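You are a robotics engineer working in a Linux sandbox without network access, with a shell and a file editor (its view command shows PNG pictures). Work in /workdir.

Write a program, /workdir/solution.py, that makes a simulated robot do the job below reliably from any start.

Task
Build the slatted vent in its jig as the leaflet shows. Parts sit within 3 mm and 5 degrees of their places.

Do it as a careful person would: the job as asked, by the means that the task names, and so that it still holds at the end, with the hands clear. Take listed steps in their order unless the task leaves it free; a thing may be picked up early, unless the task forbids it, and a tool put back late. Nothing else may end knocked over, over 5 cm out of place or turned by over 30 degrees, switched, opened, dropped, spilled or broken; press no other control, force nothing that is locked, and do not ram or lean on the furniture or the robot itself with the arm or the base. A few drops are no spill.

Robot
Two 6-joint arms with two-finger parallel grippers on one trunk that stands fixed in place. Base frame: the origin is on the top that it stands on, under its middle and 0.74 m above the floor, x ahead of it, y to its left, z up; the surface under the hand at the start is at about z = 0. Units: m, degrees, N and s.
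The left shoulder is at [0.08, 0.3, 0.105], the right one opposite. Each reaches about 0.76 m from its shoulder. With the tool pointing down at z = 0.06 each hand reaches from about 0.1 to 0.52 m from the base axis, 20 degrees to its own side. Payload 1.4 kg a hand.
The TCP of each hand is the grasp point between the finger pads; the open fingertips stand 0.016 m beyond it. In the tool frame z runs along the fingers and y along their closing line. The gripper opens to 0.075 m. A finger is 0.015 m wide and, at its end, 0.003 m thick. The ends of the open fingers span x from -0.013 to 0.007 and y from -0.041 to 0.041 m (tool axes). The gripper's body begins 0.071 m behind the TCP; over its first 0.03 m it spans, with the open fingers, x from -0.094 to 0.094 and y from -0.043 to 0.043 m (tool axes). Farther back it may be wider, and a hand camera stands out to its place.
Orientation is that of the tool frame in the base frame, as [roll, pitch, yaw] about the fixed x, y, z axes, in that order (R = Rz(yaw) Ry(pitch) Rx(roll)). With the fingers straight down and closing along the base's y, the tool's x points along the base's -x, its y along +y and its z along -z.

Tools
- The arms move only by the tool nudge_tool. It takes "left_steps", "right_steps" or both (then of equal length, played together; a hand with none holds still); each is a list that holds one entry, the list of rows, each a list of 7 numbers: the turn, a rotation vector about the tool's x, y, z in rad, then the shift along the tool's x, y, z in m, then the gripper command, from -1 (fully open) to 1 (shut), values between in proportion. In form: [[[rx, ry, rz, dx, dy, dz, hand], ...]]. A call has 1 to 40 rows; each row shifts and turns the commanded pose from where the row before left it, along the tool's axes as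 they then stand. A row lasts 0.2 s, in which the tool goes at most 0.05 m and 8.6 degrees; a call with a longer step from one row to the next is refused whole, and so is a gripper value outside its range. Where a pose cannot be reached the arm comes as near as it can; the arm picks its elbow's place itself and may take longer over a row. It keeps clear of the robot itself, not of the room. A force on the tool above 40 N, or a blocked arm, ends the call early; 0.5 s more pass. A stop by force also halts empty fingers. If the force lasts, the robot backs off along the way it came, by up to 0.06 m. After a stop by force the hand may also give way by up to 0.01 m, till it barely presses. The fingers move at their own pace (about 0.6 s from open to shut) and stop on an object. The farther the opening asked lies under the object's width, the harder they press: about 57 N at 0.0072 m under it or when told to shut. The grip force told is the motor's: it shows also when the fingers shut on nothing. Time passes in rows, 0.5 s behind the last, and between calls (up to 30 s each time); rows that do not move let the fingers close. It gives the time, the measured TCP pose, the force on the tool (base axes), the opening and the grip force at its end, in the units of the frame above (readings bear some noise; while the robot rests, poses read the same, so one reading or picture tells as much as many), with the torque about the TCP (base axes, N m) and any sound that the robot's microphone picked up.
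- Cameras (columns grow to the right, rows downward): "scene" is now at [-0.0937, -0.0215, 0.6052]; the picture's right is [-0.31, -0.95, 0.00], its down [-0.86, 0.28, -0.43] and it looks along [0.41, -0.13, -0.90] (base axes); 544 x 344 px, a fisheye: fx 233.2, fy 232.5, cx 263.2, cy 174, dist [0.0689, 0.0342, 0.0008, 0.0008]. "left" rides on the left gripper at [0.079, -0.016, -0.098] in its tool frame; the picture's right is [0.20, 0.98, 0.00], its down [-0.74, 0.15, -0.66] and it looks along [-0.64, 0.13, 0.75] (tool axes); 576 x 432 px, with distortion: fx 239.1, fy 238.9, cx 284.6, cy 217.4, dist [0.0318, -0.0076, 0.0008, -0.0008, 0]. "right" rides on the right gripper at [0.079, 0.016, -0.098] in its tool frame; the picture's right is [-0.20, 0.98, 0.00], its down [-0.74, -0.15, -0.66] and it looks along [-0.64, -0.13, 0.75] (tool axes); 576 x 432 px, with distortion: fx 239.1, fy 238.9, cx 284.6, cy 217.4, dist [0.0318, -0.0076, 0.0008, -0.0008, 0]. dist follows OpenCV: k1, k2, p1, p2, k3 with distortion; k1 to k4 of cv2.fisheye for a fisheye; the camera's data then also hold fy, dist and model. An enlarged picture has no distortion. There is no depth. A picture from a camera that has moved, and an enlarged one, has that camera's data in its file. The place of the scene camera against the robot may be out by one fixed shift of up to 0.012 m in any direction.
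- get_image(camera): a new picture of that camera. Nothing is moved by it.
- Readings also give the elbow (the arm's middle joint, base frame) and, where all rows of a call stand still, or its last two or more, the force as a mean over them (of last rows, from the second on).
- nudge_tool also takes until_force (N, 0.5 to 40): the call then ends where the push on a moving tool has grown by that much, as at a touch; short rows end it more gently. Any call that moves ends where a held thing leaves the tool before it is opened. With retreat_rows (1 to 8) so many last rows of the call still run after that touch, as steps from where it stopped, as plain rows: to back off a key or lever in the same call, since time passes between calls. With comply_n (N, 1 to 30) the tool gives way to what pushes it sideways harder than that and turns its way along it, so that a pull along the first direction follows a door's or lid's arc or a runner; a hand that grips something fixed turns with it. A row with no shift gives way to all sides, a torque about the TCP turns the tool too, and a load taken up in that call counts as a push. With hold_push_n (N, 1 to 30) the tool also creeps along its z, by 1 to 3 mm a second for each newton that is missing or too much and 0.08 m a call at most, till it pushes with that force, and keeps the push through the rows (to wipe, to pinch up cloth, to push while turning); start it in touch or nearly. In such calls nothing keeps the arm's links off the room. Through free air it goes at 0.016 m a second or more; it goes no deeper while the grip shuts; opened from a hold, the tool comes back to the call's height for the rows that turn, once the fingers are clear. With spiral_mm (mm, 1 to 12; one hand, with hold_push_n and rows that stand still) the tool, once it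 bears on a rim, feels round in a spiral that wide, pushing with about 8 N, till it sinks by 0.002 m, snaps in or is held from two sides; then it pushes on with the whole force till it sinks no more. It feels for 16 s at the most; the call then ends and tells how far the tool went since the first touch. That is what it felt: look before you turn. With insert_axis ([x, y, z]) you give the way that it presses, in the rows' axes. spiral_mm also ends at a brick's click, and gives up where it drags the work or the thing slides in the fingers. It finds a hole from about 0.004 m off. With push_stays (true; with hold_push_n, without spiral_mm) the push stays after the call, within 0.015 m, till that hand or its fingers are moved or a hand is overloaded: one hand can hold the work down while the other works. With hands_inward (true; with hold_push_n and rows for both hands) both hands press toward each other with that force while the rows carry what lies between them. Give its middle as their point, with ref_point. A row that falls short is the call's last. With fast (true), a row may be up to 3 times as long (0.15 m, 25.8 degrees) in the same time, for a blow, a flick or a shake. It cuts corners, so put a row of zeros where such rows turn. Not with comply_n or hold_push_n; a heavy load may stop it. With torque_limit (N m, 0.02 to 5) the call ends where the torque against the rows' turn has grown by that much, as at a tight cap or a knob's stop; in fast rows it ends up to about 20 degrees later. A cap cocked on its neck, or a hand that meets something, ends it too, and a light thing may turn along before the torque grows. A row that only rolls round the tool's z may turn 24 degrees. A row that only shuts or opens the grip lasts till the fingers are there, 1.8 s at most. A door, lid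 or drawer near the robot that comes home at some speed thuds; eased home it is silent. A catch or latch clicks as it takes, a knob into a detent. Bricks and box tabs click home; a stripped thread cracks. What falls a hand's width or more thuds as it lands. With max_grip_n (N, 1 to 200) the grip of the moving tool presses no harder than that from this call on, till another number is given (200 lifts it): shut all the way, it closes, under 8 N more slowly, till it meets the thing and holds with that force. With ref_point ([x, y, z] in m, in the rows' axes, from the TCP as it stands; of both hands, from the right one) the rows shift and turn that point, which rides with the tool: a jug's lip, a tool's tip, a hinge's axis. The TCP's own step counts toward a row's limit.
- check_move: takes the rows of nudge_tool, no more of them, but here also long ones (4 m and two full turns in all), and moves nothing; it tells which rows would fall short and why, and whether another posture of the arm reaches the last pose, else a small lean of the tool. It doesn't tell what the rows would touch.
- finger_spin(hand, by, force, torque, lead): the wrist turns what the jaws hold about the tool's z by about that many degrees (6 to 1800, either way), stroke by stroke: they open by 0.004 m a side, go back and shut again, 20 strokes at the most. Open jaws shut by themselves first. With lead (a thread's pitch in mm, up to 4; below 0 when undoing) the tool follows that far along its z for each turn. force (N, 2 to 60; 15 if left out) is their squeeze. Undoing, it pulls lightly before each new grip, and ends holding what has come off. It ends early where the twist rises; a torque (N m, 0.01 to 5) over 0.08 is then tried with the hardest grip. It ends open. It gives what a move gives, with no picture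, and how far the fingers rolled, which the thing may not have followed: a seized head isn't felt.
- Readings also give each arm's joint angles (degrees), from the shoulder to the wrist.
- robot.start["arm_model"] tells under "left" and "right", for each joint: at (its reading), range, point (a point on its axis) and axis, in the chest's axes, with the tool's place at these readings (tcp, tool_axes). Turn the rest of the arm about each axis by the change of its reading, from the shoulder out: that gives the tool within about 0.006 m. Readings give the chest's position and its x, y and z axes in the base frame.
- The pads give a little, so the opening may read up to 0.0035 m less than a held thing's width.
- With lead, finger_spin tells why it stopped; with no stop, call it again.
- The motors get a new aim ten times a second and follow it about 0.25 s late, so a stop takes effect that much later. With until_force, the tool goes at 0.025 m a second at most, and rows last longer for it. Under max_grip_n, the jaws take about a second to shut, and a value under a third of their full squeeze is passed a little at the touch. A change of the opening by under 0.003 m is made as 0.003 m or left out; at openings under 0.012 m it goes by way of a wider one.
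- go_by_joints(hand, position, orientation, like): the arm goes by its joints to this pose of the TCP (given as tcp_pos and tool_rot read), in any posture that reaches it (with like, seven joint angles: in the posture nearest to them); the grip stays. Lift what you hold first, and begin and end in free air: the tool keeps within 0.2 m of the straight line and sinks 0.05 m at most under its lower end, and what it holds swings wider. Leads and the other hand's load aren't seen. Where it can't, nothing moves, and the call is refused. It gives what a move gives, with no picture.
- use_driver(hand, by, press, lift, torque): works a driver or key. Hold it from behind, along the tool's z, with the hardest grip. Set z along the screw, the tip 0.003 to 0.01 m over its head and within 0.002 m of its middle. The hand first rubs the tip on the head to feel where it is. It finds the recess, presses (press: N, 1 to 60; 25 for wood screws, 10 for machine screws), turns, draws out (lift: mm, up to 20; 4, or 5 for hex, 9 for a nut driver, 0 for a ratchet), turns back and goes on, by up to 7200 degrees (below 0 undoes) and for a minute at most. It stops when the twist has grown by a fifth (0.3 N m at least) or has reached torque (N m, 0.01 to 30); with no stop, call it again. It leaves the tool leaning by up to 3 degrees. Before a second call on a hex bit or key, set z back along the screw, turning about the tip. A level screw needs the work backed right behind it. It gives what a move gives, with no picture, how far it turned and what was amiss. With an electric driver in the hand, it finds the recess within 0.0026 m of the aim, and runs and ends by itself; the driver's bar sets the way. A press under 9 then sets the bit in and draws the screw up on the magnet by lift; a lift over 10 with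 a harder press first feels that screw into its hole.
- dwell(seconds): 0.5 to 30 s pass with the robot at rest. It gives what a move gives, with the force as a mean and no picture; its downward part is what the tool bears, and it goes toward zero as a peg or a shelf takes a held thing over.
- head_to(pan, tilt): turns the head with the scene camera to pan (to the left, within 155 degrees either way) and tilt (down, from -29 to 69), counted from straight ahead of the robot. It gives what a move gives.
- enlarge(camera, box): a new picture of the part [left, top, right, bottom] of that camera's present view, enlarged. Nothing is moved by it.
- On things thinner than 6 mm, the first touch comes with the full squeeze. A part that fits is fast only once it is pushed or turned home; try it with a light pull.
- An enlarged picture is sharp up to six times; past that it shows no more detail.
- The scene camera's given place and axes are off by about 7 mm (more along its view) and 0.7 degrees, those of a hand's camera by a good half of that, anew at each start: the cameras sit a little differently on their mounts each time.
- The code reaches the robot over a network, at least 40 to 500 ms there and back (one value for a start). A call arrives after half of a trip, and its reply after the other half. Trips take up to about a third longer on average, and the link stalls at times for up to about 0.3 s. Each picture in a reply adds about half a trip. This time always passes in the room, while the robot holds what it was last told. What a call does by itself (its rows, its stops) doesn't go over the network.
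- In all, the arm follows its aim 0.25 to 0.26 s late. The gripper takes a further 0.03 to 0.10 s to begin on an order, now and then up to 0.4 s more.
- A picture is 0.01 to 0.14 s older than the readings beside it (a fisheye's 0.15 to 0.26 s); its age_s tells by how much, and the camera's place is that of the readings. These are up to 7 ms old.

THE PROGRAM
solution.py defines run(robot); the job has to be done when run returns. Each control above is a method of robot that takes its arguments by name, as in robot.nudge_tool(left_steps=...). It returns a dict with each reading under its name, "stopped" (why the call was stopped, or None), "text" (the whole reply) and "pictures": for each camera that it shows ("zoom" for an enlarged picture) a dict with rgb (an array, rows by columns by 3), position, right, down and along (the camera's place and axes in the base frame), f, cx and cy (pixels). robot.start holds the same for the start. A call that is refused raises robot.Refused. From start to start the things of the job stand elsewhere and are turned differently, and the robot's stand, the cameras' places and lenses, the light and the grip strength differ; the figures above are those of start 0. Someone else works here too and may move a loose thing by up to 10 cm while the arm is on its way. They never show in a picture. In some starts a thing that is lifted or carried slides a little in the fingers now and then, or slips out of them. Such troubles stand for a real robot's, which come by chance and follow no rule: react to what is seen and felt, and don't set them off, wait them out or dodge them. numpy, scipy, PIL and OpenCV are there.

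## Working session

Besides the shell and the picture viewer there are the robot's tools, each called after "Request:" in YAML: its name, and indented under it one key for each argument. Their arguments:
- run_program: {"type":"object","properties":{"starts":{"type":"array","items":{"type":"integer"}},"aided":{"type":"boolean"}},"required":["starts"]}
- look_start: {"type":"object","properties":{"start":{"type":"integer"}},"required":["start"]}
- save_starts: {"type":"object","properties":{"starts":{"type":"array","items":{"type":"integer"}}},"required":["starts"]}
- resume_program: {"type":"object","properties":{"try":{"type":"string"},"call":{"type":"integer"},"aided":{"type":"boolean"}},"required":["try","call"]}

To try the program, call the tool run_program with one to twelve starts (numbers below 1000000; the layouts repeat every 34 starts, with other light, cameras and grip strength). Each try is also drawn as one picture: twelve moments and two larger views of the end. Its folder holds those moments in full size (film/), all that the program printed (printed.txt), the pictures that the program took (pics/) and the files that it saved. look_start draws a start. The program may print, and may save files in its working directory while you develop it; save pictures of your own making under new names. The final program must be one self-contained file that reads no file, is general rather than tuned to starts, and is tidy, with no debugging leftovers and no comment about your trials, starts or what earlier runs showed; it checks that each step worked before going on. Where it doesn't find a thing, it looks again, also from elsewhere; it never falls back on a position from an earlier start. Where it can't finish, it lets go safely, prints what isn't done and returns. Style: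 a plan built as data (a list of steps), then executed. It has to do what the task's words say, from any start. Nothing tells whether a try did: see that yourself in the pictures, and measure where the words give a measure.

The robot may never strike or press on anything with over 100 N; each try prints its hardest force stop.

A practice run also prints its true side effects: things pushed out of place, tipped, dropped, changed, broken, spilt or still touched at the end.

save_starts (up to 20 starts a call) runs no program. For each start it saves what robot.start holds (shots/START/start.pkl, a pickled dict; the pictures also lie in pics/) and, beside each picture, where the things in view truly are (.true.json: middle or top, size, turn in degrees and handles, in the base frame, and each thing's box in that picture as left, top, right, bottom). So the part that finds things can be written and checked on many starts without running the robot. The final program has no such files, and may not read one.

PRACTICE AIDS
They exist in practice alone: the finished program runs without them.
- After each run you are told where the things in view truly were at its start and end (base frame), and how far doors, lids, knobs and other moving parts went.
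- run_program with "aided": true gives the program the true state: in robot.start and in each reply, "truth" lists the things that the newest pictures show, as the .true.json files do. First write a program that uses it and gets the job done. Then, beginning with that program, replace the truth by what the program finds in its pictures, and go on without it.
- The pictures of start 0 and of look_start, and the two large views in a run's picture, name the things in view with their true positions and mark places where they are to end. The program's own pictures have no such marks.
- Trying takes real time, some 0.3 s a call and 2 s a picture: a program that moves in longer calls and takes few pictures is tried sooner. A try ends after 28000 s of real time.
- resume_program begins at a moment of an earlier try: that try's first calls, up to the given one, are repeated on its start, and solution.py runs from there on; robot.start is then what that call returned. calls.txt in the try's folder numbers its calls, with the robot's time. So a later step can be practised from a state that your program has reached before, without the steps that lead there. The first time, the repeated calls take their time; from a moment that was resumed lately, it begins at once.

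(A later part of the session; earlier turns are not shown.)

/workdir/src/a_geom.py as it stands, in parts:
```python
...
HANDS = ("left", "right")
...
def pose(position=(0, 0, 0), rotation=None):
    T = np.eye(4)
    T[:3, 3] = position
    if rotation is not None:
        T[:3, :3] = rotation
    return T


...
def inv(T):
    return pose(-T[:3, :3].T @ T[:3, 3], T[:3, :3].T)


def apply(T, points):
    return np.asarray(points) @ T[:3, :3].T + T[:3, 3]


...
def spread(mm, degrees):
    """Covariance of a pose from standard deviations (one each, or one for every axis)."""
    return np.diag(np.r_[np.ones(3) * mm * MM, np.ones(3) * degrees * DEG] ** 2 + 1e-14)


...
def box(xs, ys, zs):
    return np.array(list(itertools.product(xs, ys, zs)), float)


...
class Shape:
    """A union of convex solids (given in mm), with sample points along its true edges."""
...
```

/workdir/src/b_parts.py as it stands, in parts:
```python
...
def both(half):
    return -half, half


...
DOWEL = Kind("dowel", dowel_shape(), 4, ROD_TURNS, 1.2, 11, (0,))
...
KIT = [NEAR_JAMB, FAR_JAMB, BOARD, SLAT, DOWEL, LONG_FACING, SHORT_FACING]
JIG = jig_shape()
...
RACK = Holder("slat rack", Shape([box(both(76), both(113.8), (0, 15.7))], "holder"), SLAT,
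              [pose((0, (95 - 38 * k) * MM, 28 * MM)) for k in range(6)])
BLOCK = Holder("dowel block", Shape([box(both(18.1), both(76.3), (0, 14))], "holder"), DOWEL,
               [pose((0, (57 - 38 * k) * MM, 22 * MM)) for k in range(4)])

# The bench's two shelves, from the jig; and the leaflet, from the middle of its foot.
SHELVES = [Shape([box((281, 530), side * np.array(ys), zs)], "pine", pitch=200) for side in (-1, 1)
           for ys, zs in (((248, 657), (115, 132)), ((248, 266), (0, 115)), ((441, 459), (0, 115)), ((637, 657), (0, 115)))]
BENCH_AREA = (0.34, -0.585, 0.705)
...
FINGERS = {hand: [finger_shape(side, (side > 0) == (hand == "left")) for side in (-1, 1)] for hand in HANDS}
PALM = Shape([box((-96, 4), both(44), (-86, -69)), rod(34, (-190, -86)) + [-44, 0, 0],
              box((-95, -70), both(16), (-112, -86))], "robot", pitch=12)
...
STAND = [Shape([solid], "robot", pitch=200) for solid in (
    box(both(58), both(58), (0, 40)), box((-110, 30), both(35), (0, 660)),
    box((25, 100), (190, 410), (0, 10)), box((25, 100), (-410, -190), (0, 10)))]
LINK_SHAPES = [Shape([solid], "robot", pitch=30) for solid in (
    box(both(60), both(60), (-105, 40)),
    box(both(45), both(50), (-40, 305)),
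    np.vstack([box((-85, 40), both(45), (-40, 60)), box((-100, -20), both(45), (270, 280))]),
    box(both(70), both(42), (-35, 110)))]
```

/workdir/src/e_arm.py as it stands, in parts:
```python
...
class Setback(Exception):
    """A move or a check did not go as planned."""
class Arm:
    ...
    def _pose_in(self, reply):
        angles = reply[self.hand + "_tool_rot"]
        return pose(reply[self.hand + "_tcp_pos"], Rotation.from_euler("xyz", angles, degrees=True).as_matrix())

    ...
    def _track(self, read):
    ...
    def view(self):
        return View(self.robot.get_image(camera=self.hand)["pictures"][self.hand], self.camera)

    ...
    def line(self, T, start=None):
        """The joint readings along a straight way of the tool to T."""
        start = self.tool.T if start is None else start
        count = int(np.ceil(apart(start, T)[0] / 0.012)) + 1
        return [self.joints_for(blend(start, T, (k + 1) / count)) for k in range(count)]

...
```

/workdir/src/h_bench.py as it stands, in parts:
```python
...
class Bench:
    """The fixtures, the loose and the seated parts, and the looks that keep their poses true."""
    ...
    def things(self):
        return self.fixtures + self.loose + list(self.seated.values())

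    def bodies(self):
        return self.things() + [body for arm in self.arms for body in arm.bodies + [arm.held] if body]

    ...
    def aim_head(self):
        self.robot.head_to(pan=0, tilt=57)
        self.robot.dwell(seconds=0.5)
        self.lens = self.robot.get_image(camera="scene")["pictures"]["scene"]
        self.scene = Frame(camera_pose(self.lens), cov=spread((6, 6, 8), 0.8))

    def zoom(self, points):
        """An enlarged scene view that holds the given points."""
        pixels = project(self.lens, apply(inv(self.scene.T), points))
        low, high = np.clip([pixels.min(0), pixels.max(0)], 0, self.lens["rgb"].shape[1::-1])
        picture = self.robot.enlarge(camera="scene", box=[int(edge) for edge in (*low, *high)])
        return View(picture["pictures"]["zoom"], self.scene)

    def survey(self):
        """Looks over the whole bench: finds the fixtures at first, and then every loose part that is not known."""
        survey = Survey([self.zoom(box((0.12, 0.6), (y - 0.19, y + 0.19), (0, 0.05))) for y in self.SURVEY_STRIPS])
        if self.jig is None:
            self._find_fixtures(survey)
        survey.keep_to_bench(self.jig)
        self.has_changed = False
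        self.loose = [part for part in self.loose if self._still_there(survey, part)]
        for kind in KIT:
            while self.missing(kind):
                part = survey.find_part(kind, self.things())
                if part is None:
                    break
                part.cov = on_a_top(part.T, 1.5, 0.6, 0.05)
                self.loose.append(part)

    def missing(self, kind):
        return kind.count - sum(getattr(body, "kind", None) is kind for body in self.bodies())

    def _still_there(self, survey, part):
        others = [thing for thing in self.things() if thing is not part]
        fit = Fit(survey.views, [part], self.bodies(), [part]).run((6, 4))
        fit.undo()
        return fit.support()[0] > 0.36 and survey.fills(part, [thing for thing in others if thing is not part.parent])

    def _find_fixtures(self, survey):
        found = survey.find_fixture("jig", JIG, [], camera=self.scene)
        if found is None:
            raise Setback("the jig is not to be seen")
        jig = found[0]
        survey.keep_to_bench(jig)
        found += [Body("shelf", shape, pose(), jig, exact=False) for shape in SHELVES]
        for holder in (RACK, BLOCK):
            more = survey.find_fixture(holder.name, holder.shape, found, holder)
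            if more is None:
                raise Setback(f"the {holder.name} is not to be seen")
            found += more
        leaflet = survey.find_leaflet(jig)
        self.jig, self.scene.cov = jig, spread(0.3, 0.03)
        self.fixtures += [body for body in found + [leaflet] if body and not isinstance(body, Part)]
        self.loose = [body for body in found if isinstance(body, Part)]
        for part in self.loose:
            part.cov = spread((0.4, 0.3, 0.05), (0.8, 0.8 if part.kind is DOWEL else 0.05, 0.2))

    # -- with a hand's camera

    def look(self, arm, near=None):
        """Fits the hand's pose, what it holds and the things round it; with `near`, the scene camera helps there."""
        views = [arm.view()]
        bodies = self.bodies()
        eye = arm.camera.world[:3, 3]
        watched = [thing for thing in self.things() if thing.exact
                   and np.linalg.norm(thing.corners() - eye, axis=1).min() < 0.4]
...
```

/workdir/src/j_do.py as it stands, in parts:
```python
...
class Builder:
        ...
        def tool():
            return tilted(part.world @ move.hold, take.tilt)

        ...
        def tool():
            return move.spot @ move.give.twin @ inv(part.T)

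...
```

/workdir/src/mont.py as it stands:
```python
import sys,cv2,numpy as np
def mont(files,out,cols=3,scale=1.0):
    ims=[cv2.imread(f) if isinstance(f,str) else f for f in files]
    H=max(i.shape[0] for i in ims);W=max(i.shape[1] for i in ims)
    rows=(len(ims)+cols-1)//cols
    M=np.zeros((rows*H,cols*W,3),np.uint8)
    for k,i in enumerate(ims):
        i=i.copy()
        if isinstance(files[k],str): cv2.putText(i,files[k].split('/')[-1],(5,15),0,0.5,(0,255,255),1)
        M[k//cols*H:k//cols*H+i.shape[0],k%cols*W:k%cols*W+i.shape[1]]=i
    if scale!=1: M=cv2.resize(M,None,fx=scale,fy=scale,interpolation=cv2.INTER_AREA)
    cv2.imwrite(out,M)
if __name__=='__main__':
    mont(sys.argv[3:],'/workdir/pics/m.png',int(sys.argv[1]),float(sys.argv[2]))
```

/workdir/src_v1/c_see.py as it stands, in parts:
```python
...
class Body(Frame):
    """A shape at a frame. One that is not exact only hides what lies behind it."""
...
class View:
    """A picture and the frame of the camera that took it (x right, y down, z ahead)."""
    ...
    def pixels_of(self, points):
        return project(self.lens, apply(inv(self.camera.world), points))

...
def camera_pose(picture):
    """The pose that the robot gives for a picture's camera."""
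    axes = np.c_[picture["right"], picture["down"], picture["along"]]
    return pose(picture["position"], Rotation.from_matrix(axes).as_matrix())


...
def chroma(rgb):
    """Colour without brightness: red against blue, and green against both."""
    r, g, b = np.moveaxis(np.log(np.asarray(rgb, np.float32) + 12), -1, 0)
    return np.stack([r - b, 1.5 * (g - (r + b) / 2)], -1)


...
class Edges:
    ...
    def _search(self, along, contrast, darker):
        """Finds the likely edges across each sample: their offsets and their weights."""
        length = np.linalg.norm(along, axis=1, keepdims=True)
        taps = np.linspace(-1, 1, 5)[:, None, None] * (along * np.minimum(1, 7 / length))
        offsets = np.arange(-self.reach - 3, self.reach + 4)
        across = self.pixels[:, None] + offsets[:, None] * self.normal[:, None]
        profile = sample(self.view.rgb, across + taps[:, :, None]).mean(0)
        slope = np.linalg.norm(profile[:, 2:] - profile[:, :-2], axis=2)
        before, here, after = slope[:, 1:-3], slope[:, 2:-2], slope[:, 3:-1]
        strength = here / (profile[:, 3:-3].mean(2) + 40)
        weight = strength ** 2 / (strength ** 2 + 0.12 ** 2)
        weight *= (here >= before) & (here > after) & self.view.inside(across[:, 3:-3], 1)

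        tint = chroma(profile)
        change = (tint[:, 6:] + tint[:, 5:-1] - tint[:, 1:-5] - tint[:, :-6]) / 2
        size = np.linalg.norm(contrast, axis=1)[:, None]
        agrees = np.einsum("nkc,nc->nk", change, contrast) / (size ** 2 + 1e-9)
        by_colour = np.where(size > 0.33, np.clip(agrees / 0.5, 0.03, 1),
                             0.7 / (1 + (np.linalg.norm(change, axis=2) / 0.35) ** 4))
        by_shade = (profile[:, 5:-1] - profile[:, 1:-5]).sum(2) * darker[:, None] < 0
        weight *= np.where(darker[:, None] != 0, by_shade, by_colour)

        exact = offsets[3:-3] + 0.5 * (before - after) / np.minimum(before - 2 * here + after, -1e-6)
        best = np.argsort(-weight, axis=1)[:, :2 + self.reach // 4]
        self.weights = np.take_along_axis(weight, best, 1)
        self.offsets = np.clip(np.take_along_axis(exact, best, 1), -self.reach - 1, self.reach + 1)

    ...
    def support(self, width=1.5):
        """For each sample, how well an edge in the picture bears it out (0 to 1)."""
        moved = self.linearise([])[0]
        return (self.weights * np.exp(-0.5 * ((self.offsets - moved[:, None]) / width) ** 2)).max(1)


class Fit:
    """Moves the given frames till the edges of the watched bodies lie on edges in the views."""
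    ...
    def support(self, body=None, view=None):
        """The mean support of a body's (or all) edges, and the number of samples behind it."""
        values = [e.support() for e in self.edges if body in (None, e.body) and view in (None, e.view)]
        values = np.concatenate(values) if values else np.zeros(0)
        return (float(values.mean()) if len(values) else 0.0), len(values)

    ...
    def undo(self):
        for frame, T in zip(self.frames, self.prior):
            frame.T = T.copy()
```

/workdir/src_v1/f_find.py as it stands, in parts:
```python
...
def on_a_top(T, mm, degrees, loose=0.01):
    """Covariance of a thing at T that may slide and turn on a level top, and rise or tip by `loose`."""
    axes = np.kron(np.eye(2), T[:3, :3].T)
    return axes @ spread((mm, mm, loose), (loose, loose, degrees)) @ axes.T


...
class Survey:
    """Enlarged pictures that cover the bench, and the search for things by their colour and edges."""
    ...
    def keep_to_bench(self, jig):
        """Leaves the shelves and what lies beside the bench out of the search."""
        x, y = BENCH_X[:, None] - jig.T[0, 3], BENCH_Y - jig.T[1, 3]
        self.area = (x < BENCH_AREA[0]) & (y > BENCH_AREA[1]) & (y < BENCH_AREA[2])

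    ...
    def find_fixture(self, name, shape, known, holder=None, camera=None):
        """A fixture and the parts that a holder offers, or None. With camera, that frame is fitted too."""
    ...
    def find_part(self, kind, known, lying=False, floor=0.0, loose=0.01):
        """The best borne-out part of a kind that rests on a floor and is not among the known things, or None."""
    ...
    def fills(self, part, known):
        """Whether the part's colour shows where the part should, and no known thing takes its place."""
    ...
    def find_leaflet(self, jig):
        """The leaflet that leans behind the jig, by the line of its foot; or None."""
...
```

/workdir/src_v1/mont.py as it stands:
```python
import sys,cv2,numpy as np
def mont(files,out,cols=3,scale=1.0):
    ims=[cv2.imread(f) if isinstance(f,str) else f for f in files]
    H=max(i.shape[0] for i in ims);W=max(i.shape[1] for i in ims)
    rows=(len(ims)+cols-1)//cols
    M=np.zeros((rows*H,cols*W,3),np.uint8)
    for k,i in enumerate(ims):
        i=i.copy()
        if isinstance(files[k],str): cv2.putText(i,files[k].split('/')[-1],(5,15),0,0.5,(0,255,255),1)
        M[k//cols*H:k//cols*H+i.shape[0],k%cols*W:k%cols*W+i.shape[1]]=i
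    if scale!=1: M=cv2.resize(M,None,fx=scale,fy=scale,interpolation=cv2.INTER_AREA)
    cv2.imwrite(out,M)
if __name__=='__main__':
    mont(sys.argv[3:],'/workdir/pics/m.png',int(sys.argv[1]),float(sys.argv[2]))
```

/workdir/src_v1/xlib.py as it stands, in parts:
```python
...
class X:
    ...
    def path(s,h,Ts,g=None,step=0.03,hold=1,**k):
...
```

```bash
cd /workdir && cat > lg2 <<'E'
#!/bin/bash
# lg2 RUN pattern lines: very compact log
./lg "$1" "$2" ${3:-60} 230 | grep -v "^[0-9]* [0-9]* settle" | sed 's/look \(.\) inn \[[^]]*\] sup [0-9./]* /\1 /; s/others \[[^]]*\]//; s/n [0-9] miss \[[^]]*\]//; s/miss \[[^]]*\]//; s/^\([0-9]*\) [0-9]* /\1 /'
E
chmod +x lg2; ./lg2 017_start2 "STEP slat 6" 36; ls runs/017_start2/ov | tail -n +140 | head -0; python3 src/mont.py 2 1 runs/017_start2/ov/0501_*.jpg runs/017_start2/ov/0503_*.jpg
```

```text
470 ==== STEP slat 6 real 562s
470 PICK slat right at [296. -507. 28.] cost 3.8 lean 0 off 0 tilt 0 open 26 short 30 
471 go r 
472 r part 0.59/117 [-8.3 -2.5 -75.3|-0.40 1.52 -0.01] est-true [0.3 -0.5 -0. ] y-90.0 t0
473 go r 
474 r part 0.56/119 [-6.6 4.5 -24.2|3.17 3.81 -0.02] est-true [0.5 -0.5 -0. ] y-90.0 t0
475 lower 24.6 mm, short 1.9  F[-3. 2. 1.]
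476 r part 0.63/119 [-1.1 -0.1 -1.1|0.53 0.21 -0.07] est-true [0.4 -0.5 -0. ] y-90.0 t0
477 opening 0.0 -> 4.8 F[-3. 2. 0.]
478 r held 0.49/61 [-1.1 -0.1 -0.7|0.04 0.71 0.28] est-true [0.5 -0.3 0.3] y-90.0 t0
479 follow  F[-2. 1. -2.]
480 r held 0.57/83 [-1.1 0.2 -0.6|0.82 0.94 0.34] est-true [0.9 -0.1 0.2] y-90.0 t0
480 INSERT
481 go r 
482 r held 0.51/83 [-1.2 0.3 -1.0|0.64 0.99 0.05] seat [2.6 -39.7 71.4|-1.40 0.36 -0.27] est-true [-0. 0.1 -0.3] y-90.0 t44
483 go r 
486 r held 0.57/210 [-1.2 0.4 -0.8|0.46 0.24 0.30] seat [2.4 -36.9 43.1|-0.24 -2.76 -0.59] est-true [-0.3 -0.1 0.4] y-88.0 t45
489 r held 0.58/210 [-1.3 0.4 -0.8|0.35 0.22 0.35] seat [0.7 -36.6 43.1|-0.34 -2.84 0.04] est-true [-0.1 0.1 0.4] y-87.0 t45
490 lower 13.5 mm, short 1.3  F[-3. 2. 0.]
491 follow  F[1. -1. 0.]
493 r held 0.63/189 [-1.4 0.4 -0.3|0.37 0.12 0.35] seat [-0.5 -29.1 29.3|-0.51 -0.24 -0.18] est-true [-0.2 -0.4 0.6] y-90.0 t45
494 follow  F[1. -2. -0.]
496 r held 0.53/173 [-1.3 0.2 -0.4|0.47 0.00 0.33] seat [-0.4 -20.7 20.0|-0.35 0.09 -0.03] est-true [-0. -0. 0.3] y-90.0 t45
496 LET_GO
498 opening 16.0 -> 16.0 F[0. -0. 0.]
499 follow  F[-1. 0. -1.]
501 r part 0.27/195 est-true [-0.6 0.2 -0.2] y-90.0 t45
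503 r part 0.29/224 est-true [-0. -19.9 17.5] y-90.0 t45
503 SEATED slat 6 out 0.026725646058645303 [-0.0 -20.3 17.2|0.41 -0.74 0.46]
503 ==== STEP near left dowel real 599s
503 PICK dowel right at [471. -133. 22.] cost 0.0 lean 0 off 0 tilt 0 open 28 short 0 
504 go r 
505 r part 0.43/48 [-2.7 -0.7 -71.1|2.42 1.33 -0.32] est-true [0.6 -0.3 0. ] y-90.0 t0
506 go r 
```

View /workdir/pics/m.png

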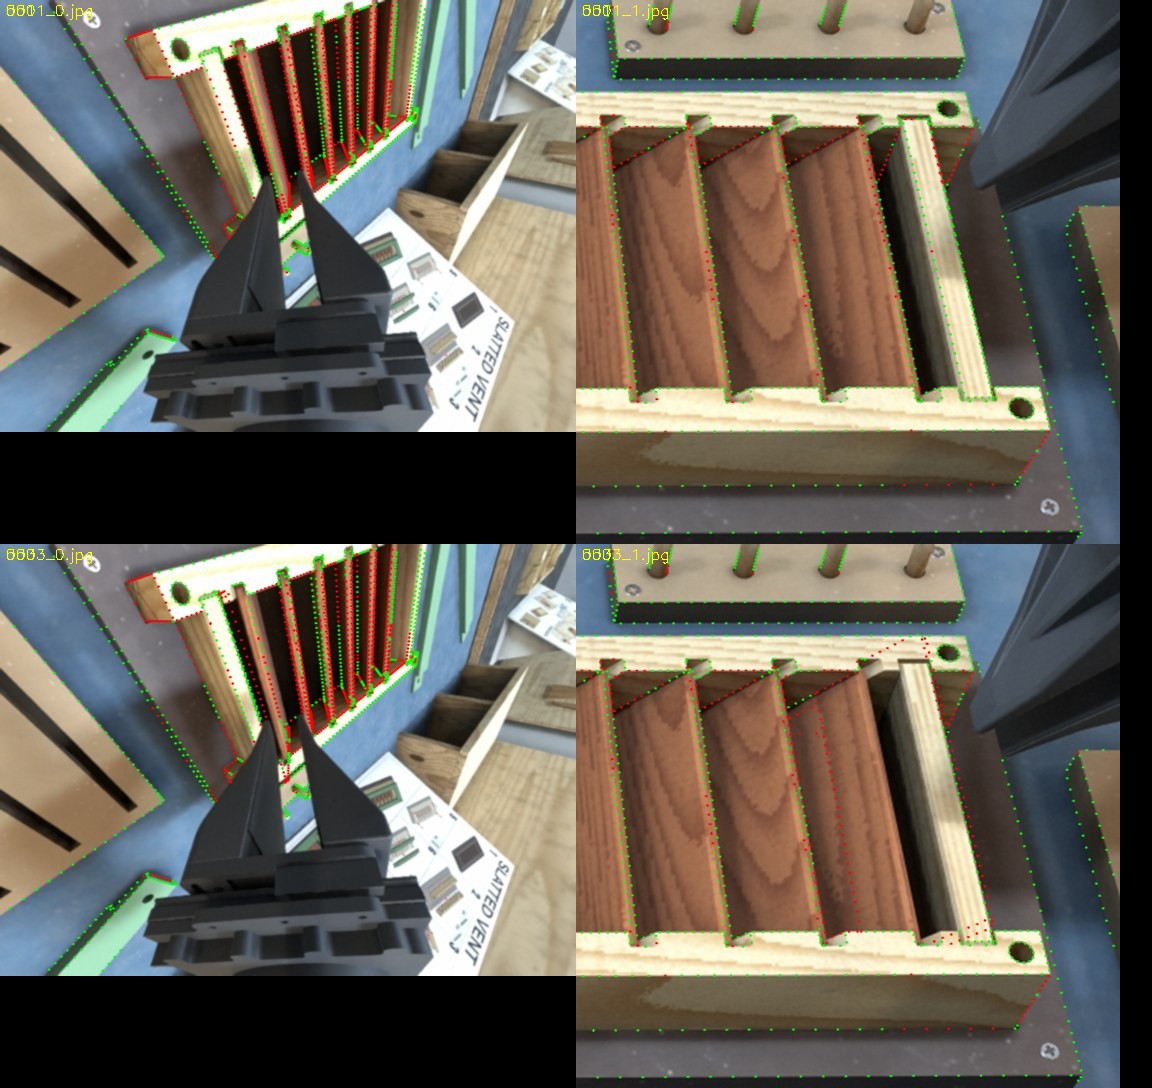

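```bash
cd /workdir && cat runs/017_start6/pics/024_zoom.json; echo; cat runs/017_start6/pics/002_left.json; echo; cat >> src/dev.py <<'E'
from PIL import Image
def picture(png):
    d=json.load(open(png[:-4]+'.json')); d={k:(np.array(v) if isinstance(v,list) else v) for k,v in d.items()}
    d['rgb']=np.array(Image.open(png).convert('RGB')); return d
def run_pics(run):
    return [f for f in sorted(glob.glob(glob.glob(f'/workdir/runs/{run}')[0]+'/pics/*.png'),key=lambda f:int(os.path.basename(f).split('_')[0])) if not os.path.basename(f).startswith('000')]
class Replay:
    """serves a run's pictures in order from the k-th on"""
    def __init__(s,run,k=0): s.files=run_pics(run); s.k=k; s.start=None
    def _next(s):
        f=s.files[s.k]; s.k+=1; return {'pictures':{os.path.basename(f)[:-4].split('_')[1]:picture(f)}}
    def get_image(s,**k): return s._next()
    def enlarge(s,**k): return s._next()
    def head_to(s,**k): pass
    def dwell(s,**k): pass
def registry(robot):
    g=globals(); R={k:v for k,v in g.items() if isinstance(v,(type,Shape,Kind,Holder))}
    for k in KIT: R['shape '+k.name]=k.shape
    for h in (RACK,BLOCK): R['shape '+h.name]=h.shape
    for nm,L in (('SH',SHELVES),('ST',STAND),('LK',LINK_SHAPES),('FL',FINGERS['left']),('FR',FINGERS['right'])):
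        for i,v in enumerate(L): R[nm+str(i)]=v
    R['robot']=robot; return R
def load(name,robot=None):
    R=registry(robot)
    class U(pickle.Unpickler):
        def persistent_load(s,k): return R[k]
    return U(open(name,'rb')).load()
E
cat > /tmp/t20.py <<'E'
exec(open('/workdir/src/dev.py').read())
for run in sys.argv[1:]:
  for d in sorted(glob.glob('/workdir/runs/'+run)):
    R=Replay(os.path.basename(d)); R.k=[i for i,f in enumerate(R.files) if 'scene' in f][0]
    B=Bench(R,[]); B.aim_head(); t=time.time()
    try: B.survey()
    except Setback as e: print(e); continue
    J=B.jig.T
    print(os.path.basename(d),'%.0fs'%(time.time()-t),{k.name:B.missing(k) for k in KIT if B.missing(k)},[(f.name,((inv(J)@f.T)[:2,3]*1e3).round(1)) for f in B.fixtures if f.name in('slat rack','dowel block','leaflet')])
E
python3 /tmp/t20.py '017*'
```

```text
{"position": [-0.0789, -0.0, 0.6153], "right": [0.0001, -1.0, 0.0], "down": [-0.8379, -0.0001, -0.5458], "along": [0.5458, 0.0001, -0.8379], "f": 629.8, "cx": -228.4, "cy": 293.9, "age_s": 0.245}
{"position": [0.3206, 0.2777, 0.214], "right": [-0.2077, 0.9781, -0.0084], "down": [0.7467, 0.1642, 0.6445], "along": [0.6318, 0.1276, -0.7645], "f": 239.1, "cx": 284.6, "cy": 217.4, "fy": 238.9, "dist": [0.0318, -0.0076, 0.0008, -0.0008, 0], "model": "radial", "age_s": 0.092}
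017_start2 11s {'dowel': 1} [('slat rack', array([ -24.3, -312.5])), ('dowel block', array([153.3, -92.1])), ('leaflet', array([273.8, -19.8]))]
017_start5 12s {} [('slat rack', array([ -24.7, -312.2])), ('dowel block', array([153.4, -92. ])), ('leaflet', array([298.9, -38.4]))]
the dowel block is not to be seen
```

```bash
cd /workdir && cat > src/ed.py <<'E'
def sub(f,a,b,n=1):
    f='/workdir/src/'+f; s=open(f).read(); assert s.count(a)>=1,(f,a); open(f,'w').write(s.replace(a,b) if n==0 else s.replace(a,b,n))
def between(f,a,b,new):
    f='/workdir/src/'+f; s=open(f).read(); i=s.index(a); j=s.index(b,i) if b else len(s); open(f,'w').write(s[:i]+new+s[j:])
E
python3 - <<'E'
exec(open('/workdir/src/ed.py').read())
between('c_see.py','        tint = chroma(profile)','        by_shade','''        sides = np.array([profile[:, 6:] + profile[:, 5:-1], profile[:, 1:-5] + profile[:, :-6]]) / 2
        light = sides.mean(3, keepdims=True) + 1
        change, new_hue = np.subtract(*chroma(sides)), np.subtract(*chroma(sides * light.min(0) / light))
        size = np.linalg.norm(contrast, axis=1)[:, None]
        agrees = np.einsum("nkc,nc->nk", change, contrast) / (size ** 2 + 1e-9)
        by_colour = np.where(size > 0.33, np.clip(agrees / 0.5, 0.03, 1),
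                             0.7 / (1 + (np.linalg.norm(new_hue, axis=2) / 0.35) ** 4))
''')
between('h_bench.py','    def survey(self):','    # -- with a hand','''    def survey(self):
        """Looks over the whole bench for every fixture and part whose place is not known."""
        survey = Survey([self.zoom(box((0.12, 0.6), (y - 0.19, y + 0.19), (0, 0.05))) for y in self.SURVEY_STRIPS])
        if self.jig is None:
            self._find_jig(survey)
        survey.keep_to_bench(self.jig)
        self.has_changed = False
        self.loose = [part for part in self.loose if part.parent or self._still_there(survey, part)]
        self._find_parts(survey, [kind for kind in KIT if all(kind is not holder.kind for holder in HOLDERS)])
        for holder in HOLDERS:
            self._find_holder(survey, holder)
        self._find_parts(survey, KIT)

    def missing(self, kind):
        return kind.count - sum(getattr(body, "kind", None) is kind for body in self.bodies())

    def _still_there(self, survey, part):
        others = [thing for thing in self.things() if thing is not part]
        fit = Fit(survey.views, [part], self.bodies(), [part]).run((6, 4))
        fit.undo()
        return fit.support()[0] > 0.36 and survey.fills(part, others)

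    def _find_jig(self, survey):
        found = survey.find_fixture("jig", JIG, [], camera=self.scene)
        if found is None:
            raise Setback("the jig is not to be seen")
        self.jig, self.scene.cov = found[0], spread(0.3, 0.03)
        survey.keep_to_bench(self.jig)
        found += [Body("shelf", shape, pose(), self.jig, exact=False) for shape in SHELVES]
        self.fixtures += [body for body in found + [survey.find_leaflet(self.jig)] if body]

    def _find_holder(self, survey, holder):
        if all(fixture.name != holder.name for fixture in self.fixtures):
            found = survey.find_fixture(holder.name, holder.shape, self.things(), holder) or []
            for part in found[1:]:
                part.cov = spread((0.4, 0.3, 0.05), (0.8, 0.8 if part.kind is DOWEL else 0.05, 0.2))
            self.fixtures += found[:1]
            self.loose += found[1:]

    def _find_parts(self, survey, kinds):
        for kind in kinds:
            while self.missing(kind) > 0:
                part = survey.find_part(kind, self.things())
                if part is None:
                    break
                part.cov = on_a_top(part.T, 1.5, 0.6, 0.05)
                self.loose.append(part)

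''')
sub('b_parts.py','''

# The bench's two''','''
HOLDERS = (RACK, BLOCK)

# The bench's two''')
E
python3 /tmp/t20.py '017*' '010*' '015*' 2>&1 | tail -12
```

```text
017_start2 10s {} [('leaflet', array([273.8, -19.8])), ('slat rack', array([ -24.3, -312.4])), ('dowel block', array([153.3, -92.1]))]
017_start5 10s {} [('leaflet', array([298.9, -38.4])), ('slat rack', array([ -24.7, -312.2])), ('dowel block', array([153.4, -92.1]))]
017_start6 10s {} [('leaflet', array([287.2,  -2.4])), ('slat rack', array([ -24.2, -312.4])), ('dowel block', array([153.4, -92.2]))]
010_start10 10s {} [('leaflet', array([290.4,  15.7])), ('slat rack', array([ -24.2, -312.5])), ('dowel block', array([153.4, -92.1]))]
010_start11 10s {} [('leaflet', array([285.1, -14.3])), ('slat rack', array([ -24. , -312.7])), ('dowel block', array([153.4, -92.1]))]
010_start13 10s {} [('leaflet', array([245.4,  27.7])), ('slat rack', array([ -24.1, -312.6])), ('dowel block', array([153.3, -92.3]))]
010_start16 9s {} [('leaflet', array([232.2,  13. ])), ('slat rack', array([ -24.3, -312.5])), ('dowel block', array([153.4, -92.2]))]
010_start18 9s {} [('leaflet', array([246. ,  13.2])), ('slat rack', array([ -24.4, -312.5])), ('dowel block', array([153.4, -92.2]))]
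010_start4 9s {} [('leaflet', array([268.3,  10.7])), ('slat rack', array([ -24.3, -312.6])), ('dowel block', array([153.3, -92.2]))]
015_start3 9s {} [('leaflet', array([264.4, -23.4])), ('slat rack', array([ -24.4, -312.3])), ('dowel block', array([153.4, -92.1]))]
```

```bash
cd /workdir && ./lg2 017_start2 "STEP far jamb" 125 | sed -n 9,100p | cut -c1-150
```

```text
69 opening 0.0 -> 17.6 F[-1. -0. 2.]
70 l held 0.60/129 [-0.6 -0.2 -0.5|-0.20 -0.51 -0.53] est-true [-0. 1.2 0.4] y0.0 t0
71 follow  F[-1. 1. -2.]
72 l held 0.47/126 [-0.6 -0.2 -0.6|-0.15 -0.51 -0.50] est-true [0.7 0. 0.4] y0.0 t1
72 INSERT
73 go l 
74 l held 0.49/120 [-1.0 -0.3 -0.5|-0.09 -0.37 -0.45] seat [0.6 5.5 41.9|1.06 -0.24 0.25] est-true [-0.2 0.5 0.9] y-90.0 t1
75 go l 
78 l held 0.54/398 [-0.8 -0.4 0.0|0.86 -0.78 -0.72] seat [1.0 0.4 10.3|-0.77 -1.67 -0.19] est-true [0.2 0.4 0.3] y-90.0 t1
81 l held 0.54/394 [-0.8 -0.6 0.3|1.02 -0.92 -0.82] seat [0.7 0.4 10.7|-1.12 -1.50 0.03] est-true [-0.1 0.4 0.7] y-89.0 t0
84 l held 0.53/392 [-0.8 -0.6 0.3|0.98 -0.96 -0.80] seat [0.7 -0.6 10.8|-0.96 -2.00 -0.05] est-true [-0.1 0.4 0.8] y-89.0 t1
87 l held 0.54/396 [-0.9 -0.5 0.2|0.96 -0.85 -0.68] seat [-1.9 -0.1 10.0|-0.40 -1.73 0.07] est-true [0.3 -0.1 1. ] y-89.0 t1
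90 l held 0.54/393 [-0.9 -0.6 0.2|1.00 -0.87 -0.72] seat [-0.4 0.2 10.5|-0.72 -1.82 -0.02] est-true [-0.2 0.2 0.5] y-89.0 t1
93 l held 0.53/391 [-0.9 -0.7 0.5|1.05 -1.04 -0.80] seat [0.9 -0.2 11.3|-1.31 -1.79 0.11] est-true [0.1 0.8 1.3] y-89.0 t1
94 lower 12.3 mm, short 6.5  F[-6. 6. 0.]
96 l held 0.53/393 [-0.9 -0.7 0.4|1.02 -1.13 -0.72] seat [0.6 0.1 6.8|-1.06 -1.38 0.13] est-true [-0.2 0.1 0.8] y-89.0 t0
97 wiggle 0.7 F[-2. 3. 2.]
99 l held 0.53/394 [-0.9 -0.5 0.2|1.03 -1.02 -0.61] seat [1.2 -0.4 6.6|-0.92 -1.52 -0.12] est-true [0.4 0.6 0.6] y-89.0 t0
100 wiggle 1.3 F[-0. 2. 0.]
102 l held 0.58/360 [-1.3 -0.3 -0.4|0.41 -0.43 -0.22] seat [-0.4 1.0 3.3|0.19 -0.67 -0.15] est-true [-0.2 1. 0.3] y-90.0 t1
103 go l 
106 l held 0.53/389 [-0.7 -0.5 0.2|1.06 -1.07 -0.55] seat [0.3 -2.3 15.0|-1.43 -1.44 -0.54] est-true [0.5 0.7 1. ] y-90.0 t1
109 l held 0.53/390 [-0.5 -0.4 0.0|1.16 -0.99 -0.47] seat [-1.4 0.3 13.7|-0.45 -1.31 -0.11] est-true [0.8 0.3 0.7] y-89.0 t0
112 l held 0.53/394 [-0.6 -0.5 0.1|1.07 -1.02 -0.48] seat [0.4 -0.9 14.7|-1.05 -1.28 0.07] est-true [0.6 0.1 0.7] y-89.0 t0
113 lower 15.5 mm, short 7.0  F[-3. 4. 2.]
115 l held 0.55/399 [-0.9 -0.2 -0.4|0.43 -0.53 -0.17] seat [-0.5 -0.2 6.2|-0.04 0.16 0.29] est-true [0.7 0.8 0.2] y-89.0 t1
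116 wiggle 0.7 F[-1. 2. 4.]
118 l held 0.55/403 [-1.3 -0.6 -0.3|-0.47 -0.38 -0.04] seat [0.2 0.4 5.5|-0.15 1.06 -0.06] est-true [0.4 1.4 0.5] y-90.0 t1
119 wiggle 1.3 F[-3. 4. 1.]
121 l held 0.56/400 [-1.5 -0.8 -0.1|-0.62 -0.48 -0.03] seat [0.2 0.7 5.4|-0.19 1.15 -0.15] est-true [-0.6 1.7 0.4] y-90.0 t1
122 go l 
125 l held 0.55/389 [-0.7 -0.4 0.1|1.03 -1.07 -0.36] seat [-0.7 -1.2 10.3|-0.90 -2.22 -0.57] est-true [0.5 0.8 0.3] y-90.0 t1
128 l held 0.54/389 [-0.8 -0.4 0.2|1.10 -1.16 -0.39] seat [0.3 -1.6 11.0|-1.17 -2.26 -0.01] est-true [0.5 0.4 1. ] y-89.0 t1
131 l held 0.54/390 [-0.7 -0.4 0.1|1.11 -1.17 -0.38] seat [0.2 -0.2 11.0|-0.93 -2.03 0.20] est-true [0.4 0.8 1. ] y-89.0 t1
134 l held 0.54/387 [-0.7 -0.4 0.1|1.07 -1.15 -0.38] seat [0.1 -1.6 11.4|-1.08 -2.28 -0.18] est-true [0.2 0.4 0.4] y-90.0 t1
137 l held 0.54/391 [-0.7 -0.3 0.0|1.18 -1.13 -0.35] seat [-1.0 -0.3 11.0|-0.72 -2.12 0.06] est-true [0.2 0.7 1. ] y-89.0 t1
140 l held 0.53/389 [-0.5 -0.3 0.0|1.16 -1.17 -0.37] seat [1.1 0.1 11.6|-1.17 -1.95 0.25] est-true [0.3 1.1 0.6] y-89.0 t1
141 lower 12.5 mm, short 6.2  F[-4. 4. 1.]
143 l held 0.54/390 [-1.0 -0.4 0.1|1.17 -0.94 -0.10] seat [0.5 0.9 6.6|-0.53 -1.49 0.47] est-true [0.8 0.9 0.6] y-89.0 t0
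144 wiggle 0.7 F[-3. 4. 1.]
146 l held 0.55/396 [-1.4 -0.5 0.2|1.07 -0.76 0.05] seat [0.6 0.4 5.7|-0.44 -1.34 -0.16] est-true [-0.2 1.4 0.7] y-90.0 t0
147 wiggle 1.3 F[-3. 1. -2.]
149 l held 0.59/338 [-1.9 -0.6 -0.0|0.36 -0.34 0.28] seat [-0.7 1.8 2.0|0.31 -0.19 0.01] est-true [-0.5 1.8 -0. ] y-90.0 t0
150 follow  F[2. -0. -1.]
152 l held 0.59/338 [-2.1 -0.6 -0.0|0.37 -0.33 0.30] seat [-0.6 1.3 0.7|0.22 -0.04 -0.04] est-true [-0.4 2.4 -0.3] y-90.0 t0
152 LET_GO
154 opening 28.0 -> 28.4 F[-3. 3. -3.]
155 follow  F[-0. 1. 1.]
157 l part 0.61/458 est-true [0.2 0.5 -0.5] y-90.0 t0
159 l part 0.61/459 est-true [-0. 0.1 -0.5] y-90.0 t0
159 SEATED far jamb out -0.0004987680394652745 [-0.2 0.1 -0.5|-0.05 -0.53 -0.09]
159 ==== STEP left end board real 195s
159 PICK end board right at [513. -244. 23.] cost 1.0 lean 10 off 0 tilt 0 open 32 short 0 
161 go l 
162 go r 
163 r part 0.62/53 [150.8 -93.2 -141.9|4.26 5.17 58.53] est-true [-1.7 1. -0.1] y166.0 t0
164 go r 
165 r part 0.67/26 [-52.8 -204.0 -71.1|0.11 7.38 5.90] est-true [-1.4 0.1 -0. ] y166.0 t0
166 go r 
167 r part 0.71/136 [-8.3 5.1 -76.1|3.66 2.37 -0.09] est-true [-0.4 -0.2 -0. ] y166.0 t0
168 go r 
169 r part 0.70/146 [-1.7 9.6 -34.0|4.45 1.86 0.21] est-true [0. 0.6 -0. ] y166.0 t0
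171 r part 0.70/155 [-1.7 7.4 -34.3|4.19 1.69 -0.11] est-true [0.2 0.5 -0. ] y166.0 t0
172 lower 34.4 mm, short -1.3  F[-5. -1. -1.]
173 r part 0.67/156 [1.1 -0.2 1.6|-0.22 -0.14 -0.20] est-true [0.2 0.4 -0. ] y166.0 t0
174 opening 0.0 -> 11.0 F[-8. -1. 0.]
175 r held 0.74/93 [0.9 0.0 2.0|0.38 -0.02 0.09] est-true [-0.1 0.2 0.3] y166.0 t0
176 follow  F[3. 0. 1.]
177 r held 0.71/55 [0.9 0.1 1.8|0.36 -0.04 0.16] est-true [-0.4 0. 0.3] y166.0 t3
177 INSERT
178 go r 
179 r held 0.38/84 [0.2 0.1 2.1|0.55 0.77 -0.05] seat [-1.9 -4.2 78.1|-2.05 0.43 -0.05] est-true [-1.2 -0. 0.1] y90.0 t2
180 go r 
183 r held 0.38/96 [0.7 0.1 2.2|0.50 0.15 0.15] seat [0.5 -0.6 52.0|0.57 -0.98 0.11] est-true [-0.9 0.5 -0. ] y90.0 t2
186 r held 0.36/93 [0.6 0.1 2.5|0.37 0.08 0.23] seat [1.4 2.5 52.6|1.27 -1.04 0.03] est-true [-1. 0.7 0.6] y90.0 t2
189 r held 0.39/96 [0.7 0.2 2.5|0.42 -0.07 0.27] seat [-0.8 -0.4 52.6|0.69 -0.65 0.14] est-true [-0.3 0.7 0.6] y90.0 t1
192 r held 0.38/94 [0.6 0.2 2.7|0.38 -0.07 0.23] seat [-0.5 0.8 52.9|0.77 -0.93 0.05] est-true [-1.1 -0. 0.9] y90.0 t1
195 r held 0.37/94 [0.6 0.2 2.8|0.34 -0.04 0.24] seat [1.7 0.3 53.1|1.11 -0.75 -0.14] est-true [-1. 0.4 1.1] y90.0 t2
198 r held 0.39/93 [0.6 0.2 2.8|0.34 -0.08 0.27] seat [-0.3 -0.1 53.2|0.90 -0.48 0.14] est-true [-1.1 0. 1.2] y90.0 t1
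199 lower 14.1 mm, short -0.5  F[-2. -3. 1.]
201 r held 0.41/97 [0.5 0.3 3.0|0.52 0.03 0.34] seat [-0.3 0.2 38.4|-0.53 1.00 -0.02] est-true [-0.2 0.2 1.4] y90.0 t1
202 follow  F[-0. -1. 1.]
204 r held 0.47/84 [0.0 0.2 3.5|0.43 0.13 0.31] seat [0.1 -0.1 2.0|0.08 0.25 -0.07] est-true [-0.9 0.9 2. ] y90.0 t0
205 follow  F[2. 2. 4.]
207 r held 0.48/84 [-0.2 0.2 3.8|0.32 0.30 0.31] seat [-0.1 -0.0 2.2|-0.00 0.42 -0.06] est-true [-1.2 -0. 2.2] y90.0 t0
208 follow  F[2. 2. 5.]
209 wiggle 0.7 F[3. 3. 6.]
211 r held 0.49/83 [-0.1 0.2 4.0|0.21 0.54 0.35] seat [0.0 -0.0 2.1|0.18 0.44 -0.10] est-true [-1.1 0.9 2.1] y90.0 t0
212 follow  F[2. 2. 7.]
213 wiggle 0.7 F[2. 2. 7.]
215 r held 0.48/80 [-0.2 0.2 4.1|0.13 0.72 0.39] seat [-0.2 0.0 2.2|0.36 0.43 -0.06] est-true [-1.4 -0. 2.2] y90.0 t1
215 LET_GO
```

```bash
cd /workdir && python3 src/mont.py 2 1 runs/017_start2/ov/0198_*.jpg runs/017_start2/ov/0215_*.jpg
```

```text
(no output)
```

View /workdir/pics/m.png

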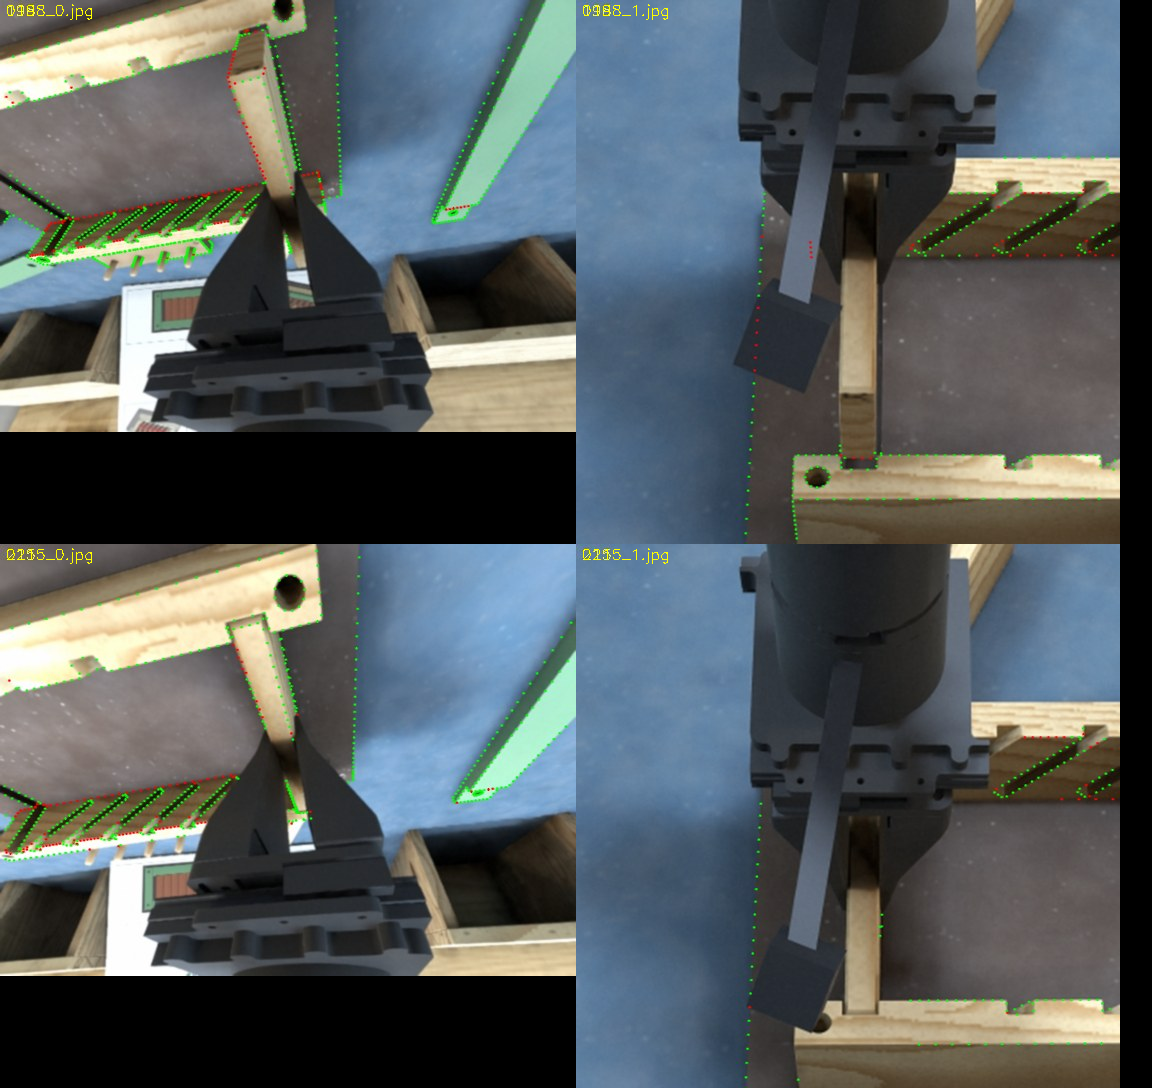

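```bash
cd /workdir && python3 - <<'E'
exec(open('/workdir/src/ed.py').read())
between('b_parts.py','HAND_CAMERA = ','STAND = ','''CAMERA_CASE = Shape([box(both(18), both(18), (-30, 1)), np.vstack([box(both(6), (-2, 6), [-32]), box(both(7), (70, 84), [-80])])],
                    "robot", pitch=12)
''')
E
cat > /tmp/t21.py <<'E'
exec(open('/workdir/src/dev.py').read())
B=load('/workdir/runs/017_start2/state_159.pkl') if False else None
fs=run_pics('017_start2')
st=pickle.load(open('/workdir/shots/2/start.pkl','rb'))
def pin(rep,h): return pose(rep[h+'_tcp_pos'],Rotation.from_euler('xyz',rep[h+'_tool_rot'],degrees=True).as_matrix())
for h in HANDS: print(h, (inv(pin(st,h))@camera_pose(st['pictures'][h])).round(3).tolist())
E
python3 /tmp/t21.py; python3 src/mont.py 3 1 runs/017_start2/ov/0078_1.jpg runs/017_start2/ov/0486_1.jpg runs/017_start2/ov/0584_1.jpg
```

```text
left [[0.203, -0.739, -0.643, 0.079], [0.979, 0.152, 0.134, -0.018], [-0.001, -0.657, 0.754, -0.099], [0.0, 0.0, 0.0, 1.0]]
right [[-0.203, -0.738, -0.643, 0.078], [0.979, -0.154, -0.133, 0.017], [-0.001, -0.657, 0.754, -0.098], [0.0, 0.0, 0.0, 1.0]]
```

View /workdir/pics/m.png

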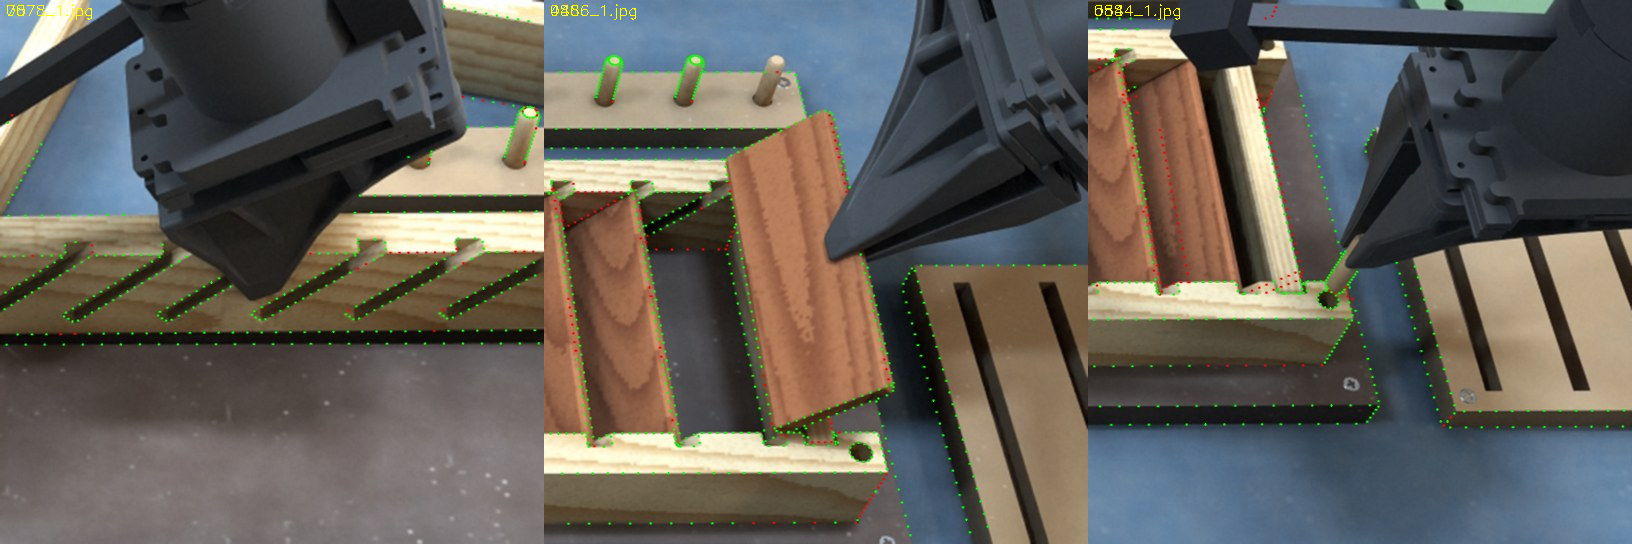

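```bash
cd /workdir && cat >> src/dev.py <<'E'
def pic_index(run,call):
    """index in run_pics of the picture of that call"""
    n=[int(l.split()[0]) for l in open(glob.glob(f'/workdir/runs/{run}')[0]+'/calls.txt') if l.split()[-1] in('get_image','enlarge')]
    return n.index(call)
def wire(im,view,shape,T,col=(0,255,255),scale=1):
    for s in shape.solids:
        for a,b,*_ in s.edges:
            p=view.pixels_of(apply(T,np.array([a,b])))
            cv2.line(im,*[tuple(np.rint(((q+.5)*scale-.5)*16).astype(int).tolist()) for q in p],col,1,cv2.LINE_AA,4)
E
cat > /tmp/t21.py <<'E'
exec(open('/workdir/src/dev.py').read())
HAND_CAMERA=CAMERA_CASE
CASE=eval(sys.argv[1])
out=[]
for st,call,h in ((603,584,1),(222,198,1),(159,78,0),(568,553,1)):
    try: k=pic_index('017_start2',call)
    except ValueError: call+=1; k=pic_index('017_start2',call)
    R=Replay('017_start2',k-1); b=load(f'/workdir/runs/017_start2/state_{st}.pkl',R); arm=b.arms[h]
    if 'zoom' not in R.files[k]: R.k+=1
    hp=list(R._next()['pictures'].values())[0]; zp=R._next()['pictures']['zoom']
    s0=pickle.load(open('/workdir/shots/2/start.pkl','rb')); m=inv(arm._pose_in(s0))@camera_pose(s0['pictures'][arm.hand])
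    arm._track(camera_pose(hp)@inv(m))
    bodies=b.bench.bodies(); W=[t for t in b.bench.fixtures if t.exact]
    Fit([View(hp,arm.camera)],W,bodies,[arm.tool]).run((12,6),search=True)
    v=View(zp,b.bench.scene); im=zp['rgb'][:,:,::-1].copy()
    wire(im,v,CASE,arm.camera.world); wire(im,v,PALM,arm.tool.T,(0,255,0))
    out.append(im)
cv2.imwrite('/workdir/pics/m.png',np.vstack([np.hstack(out[:2]),np.hstack(out[2:])]))
E
python3 /tmp/t21.py "Shape([box(both(14),both(14),(-26,0)),np.vstack([box(both(5),both(5),[-22]),box(both(5),(85,95),[-120])])],'robot')"
```

```text
(no output)
```

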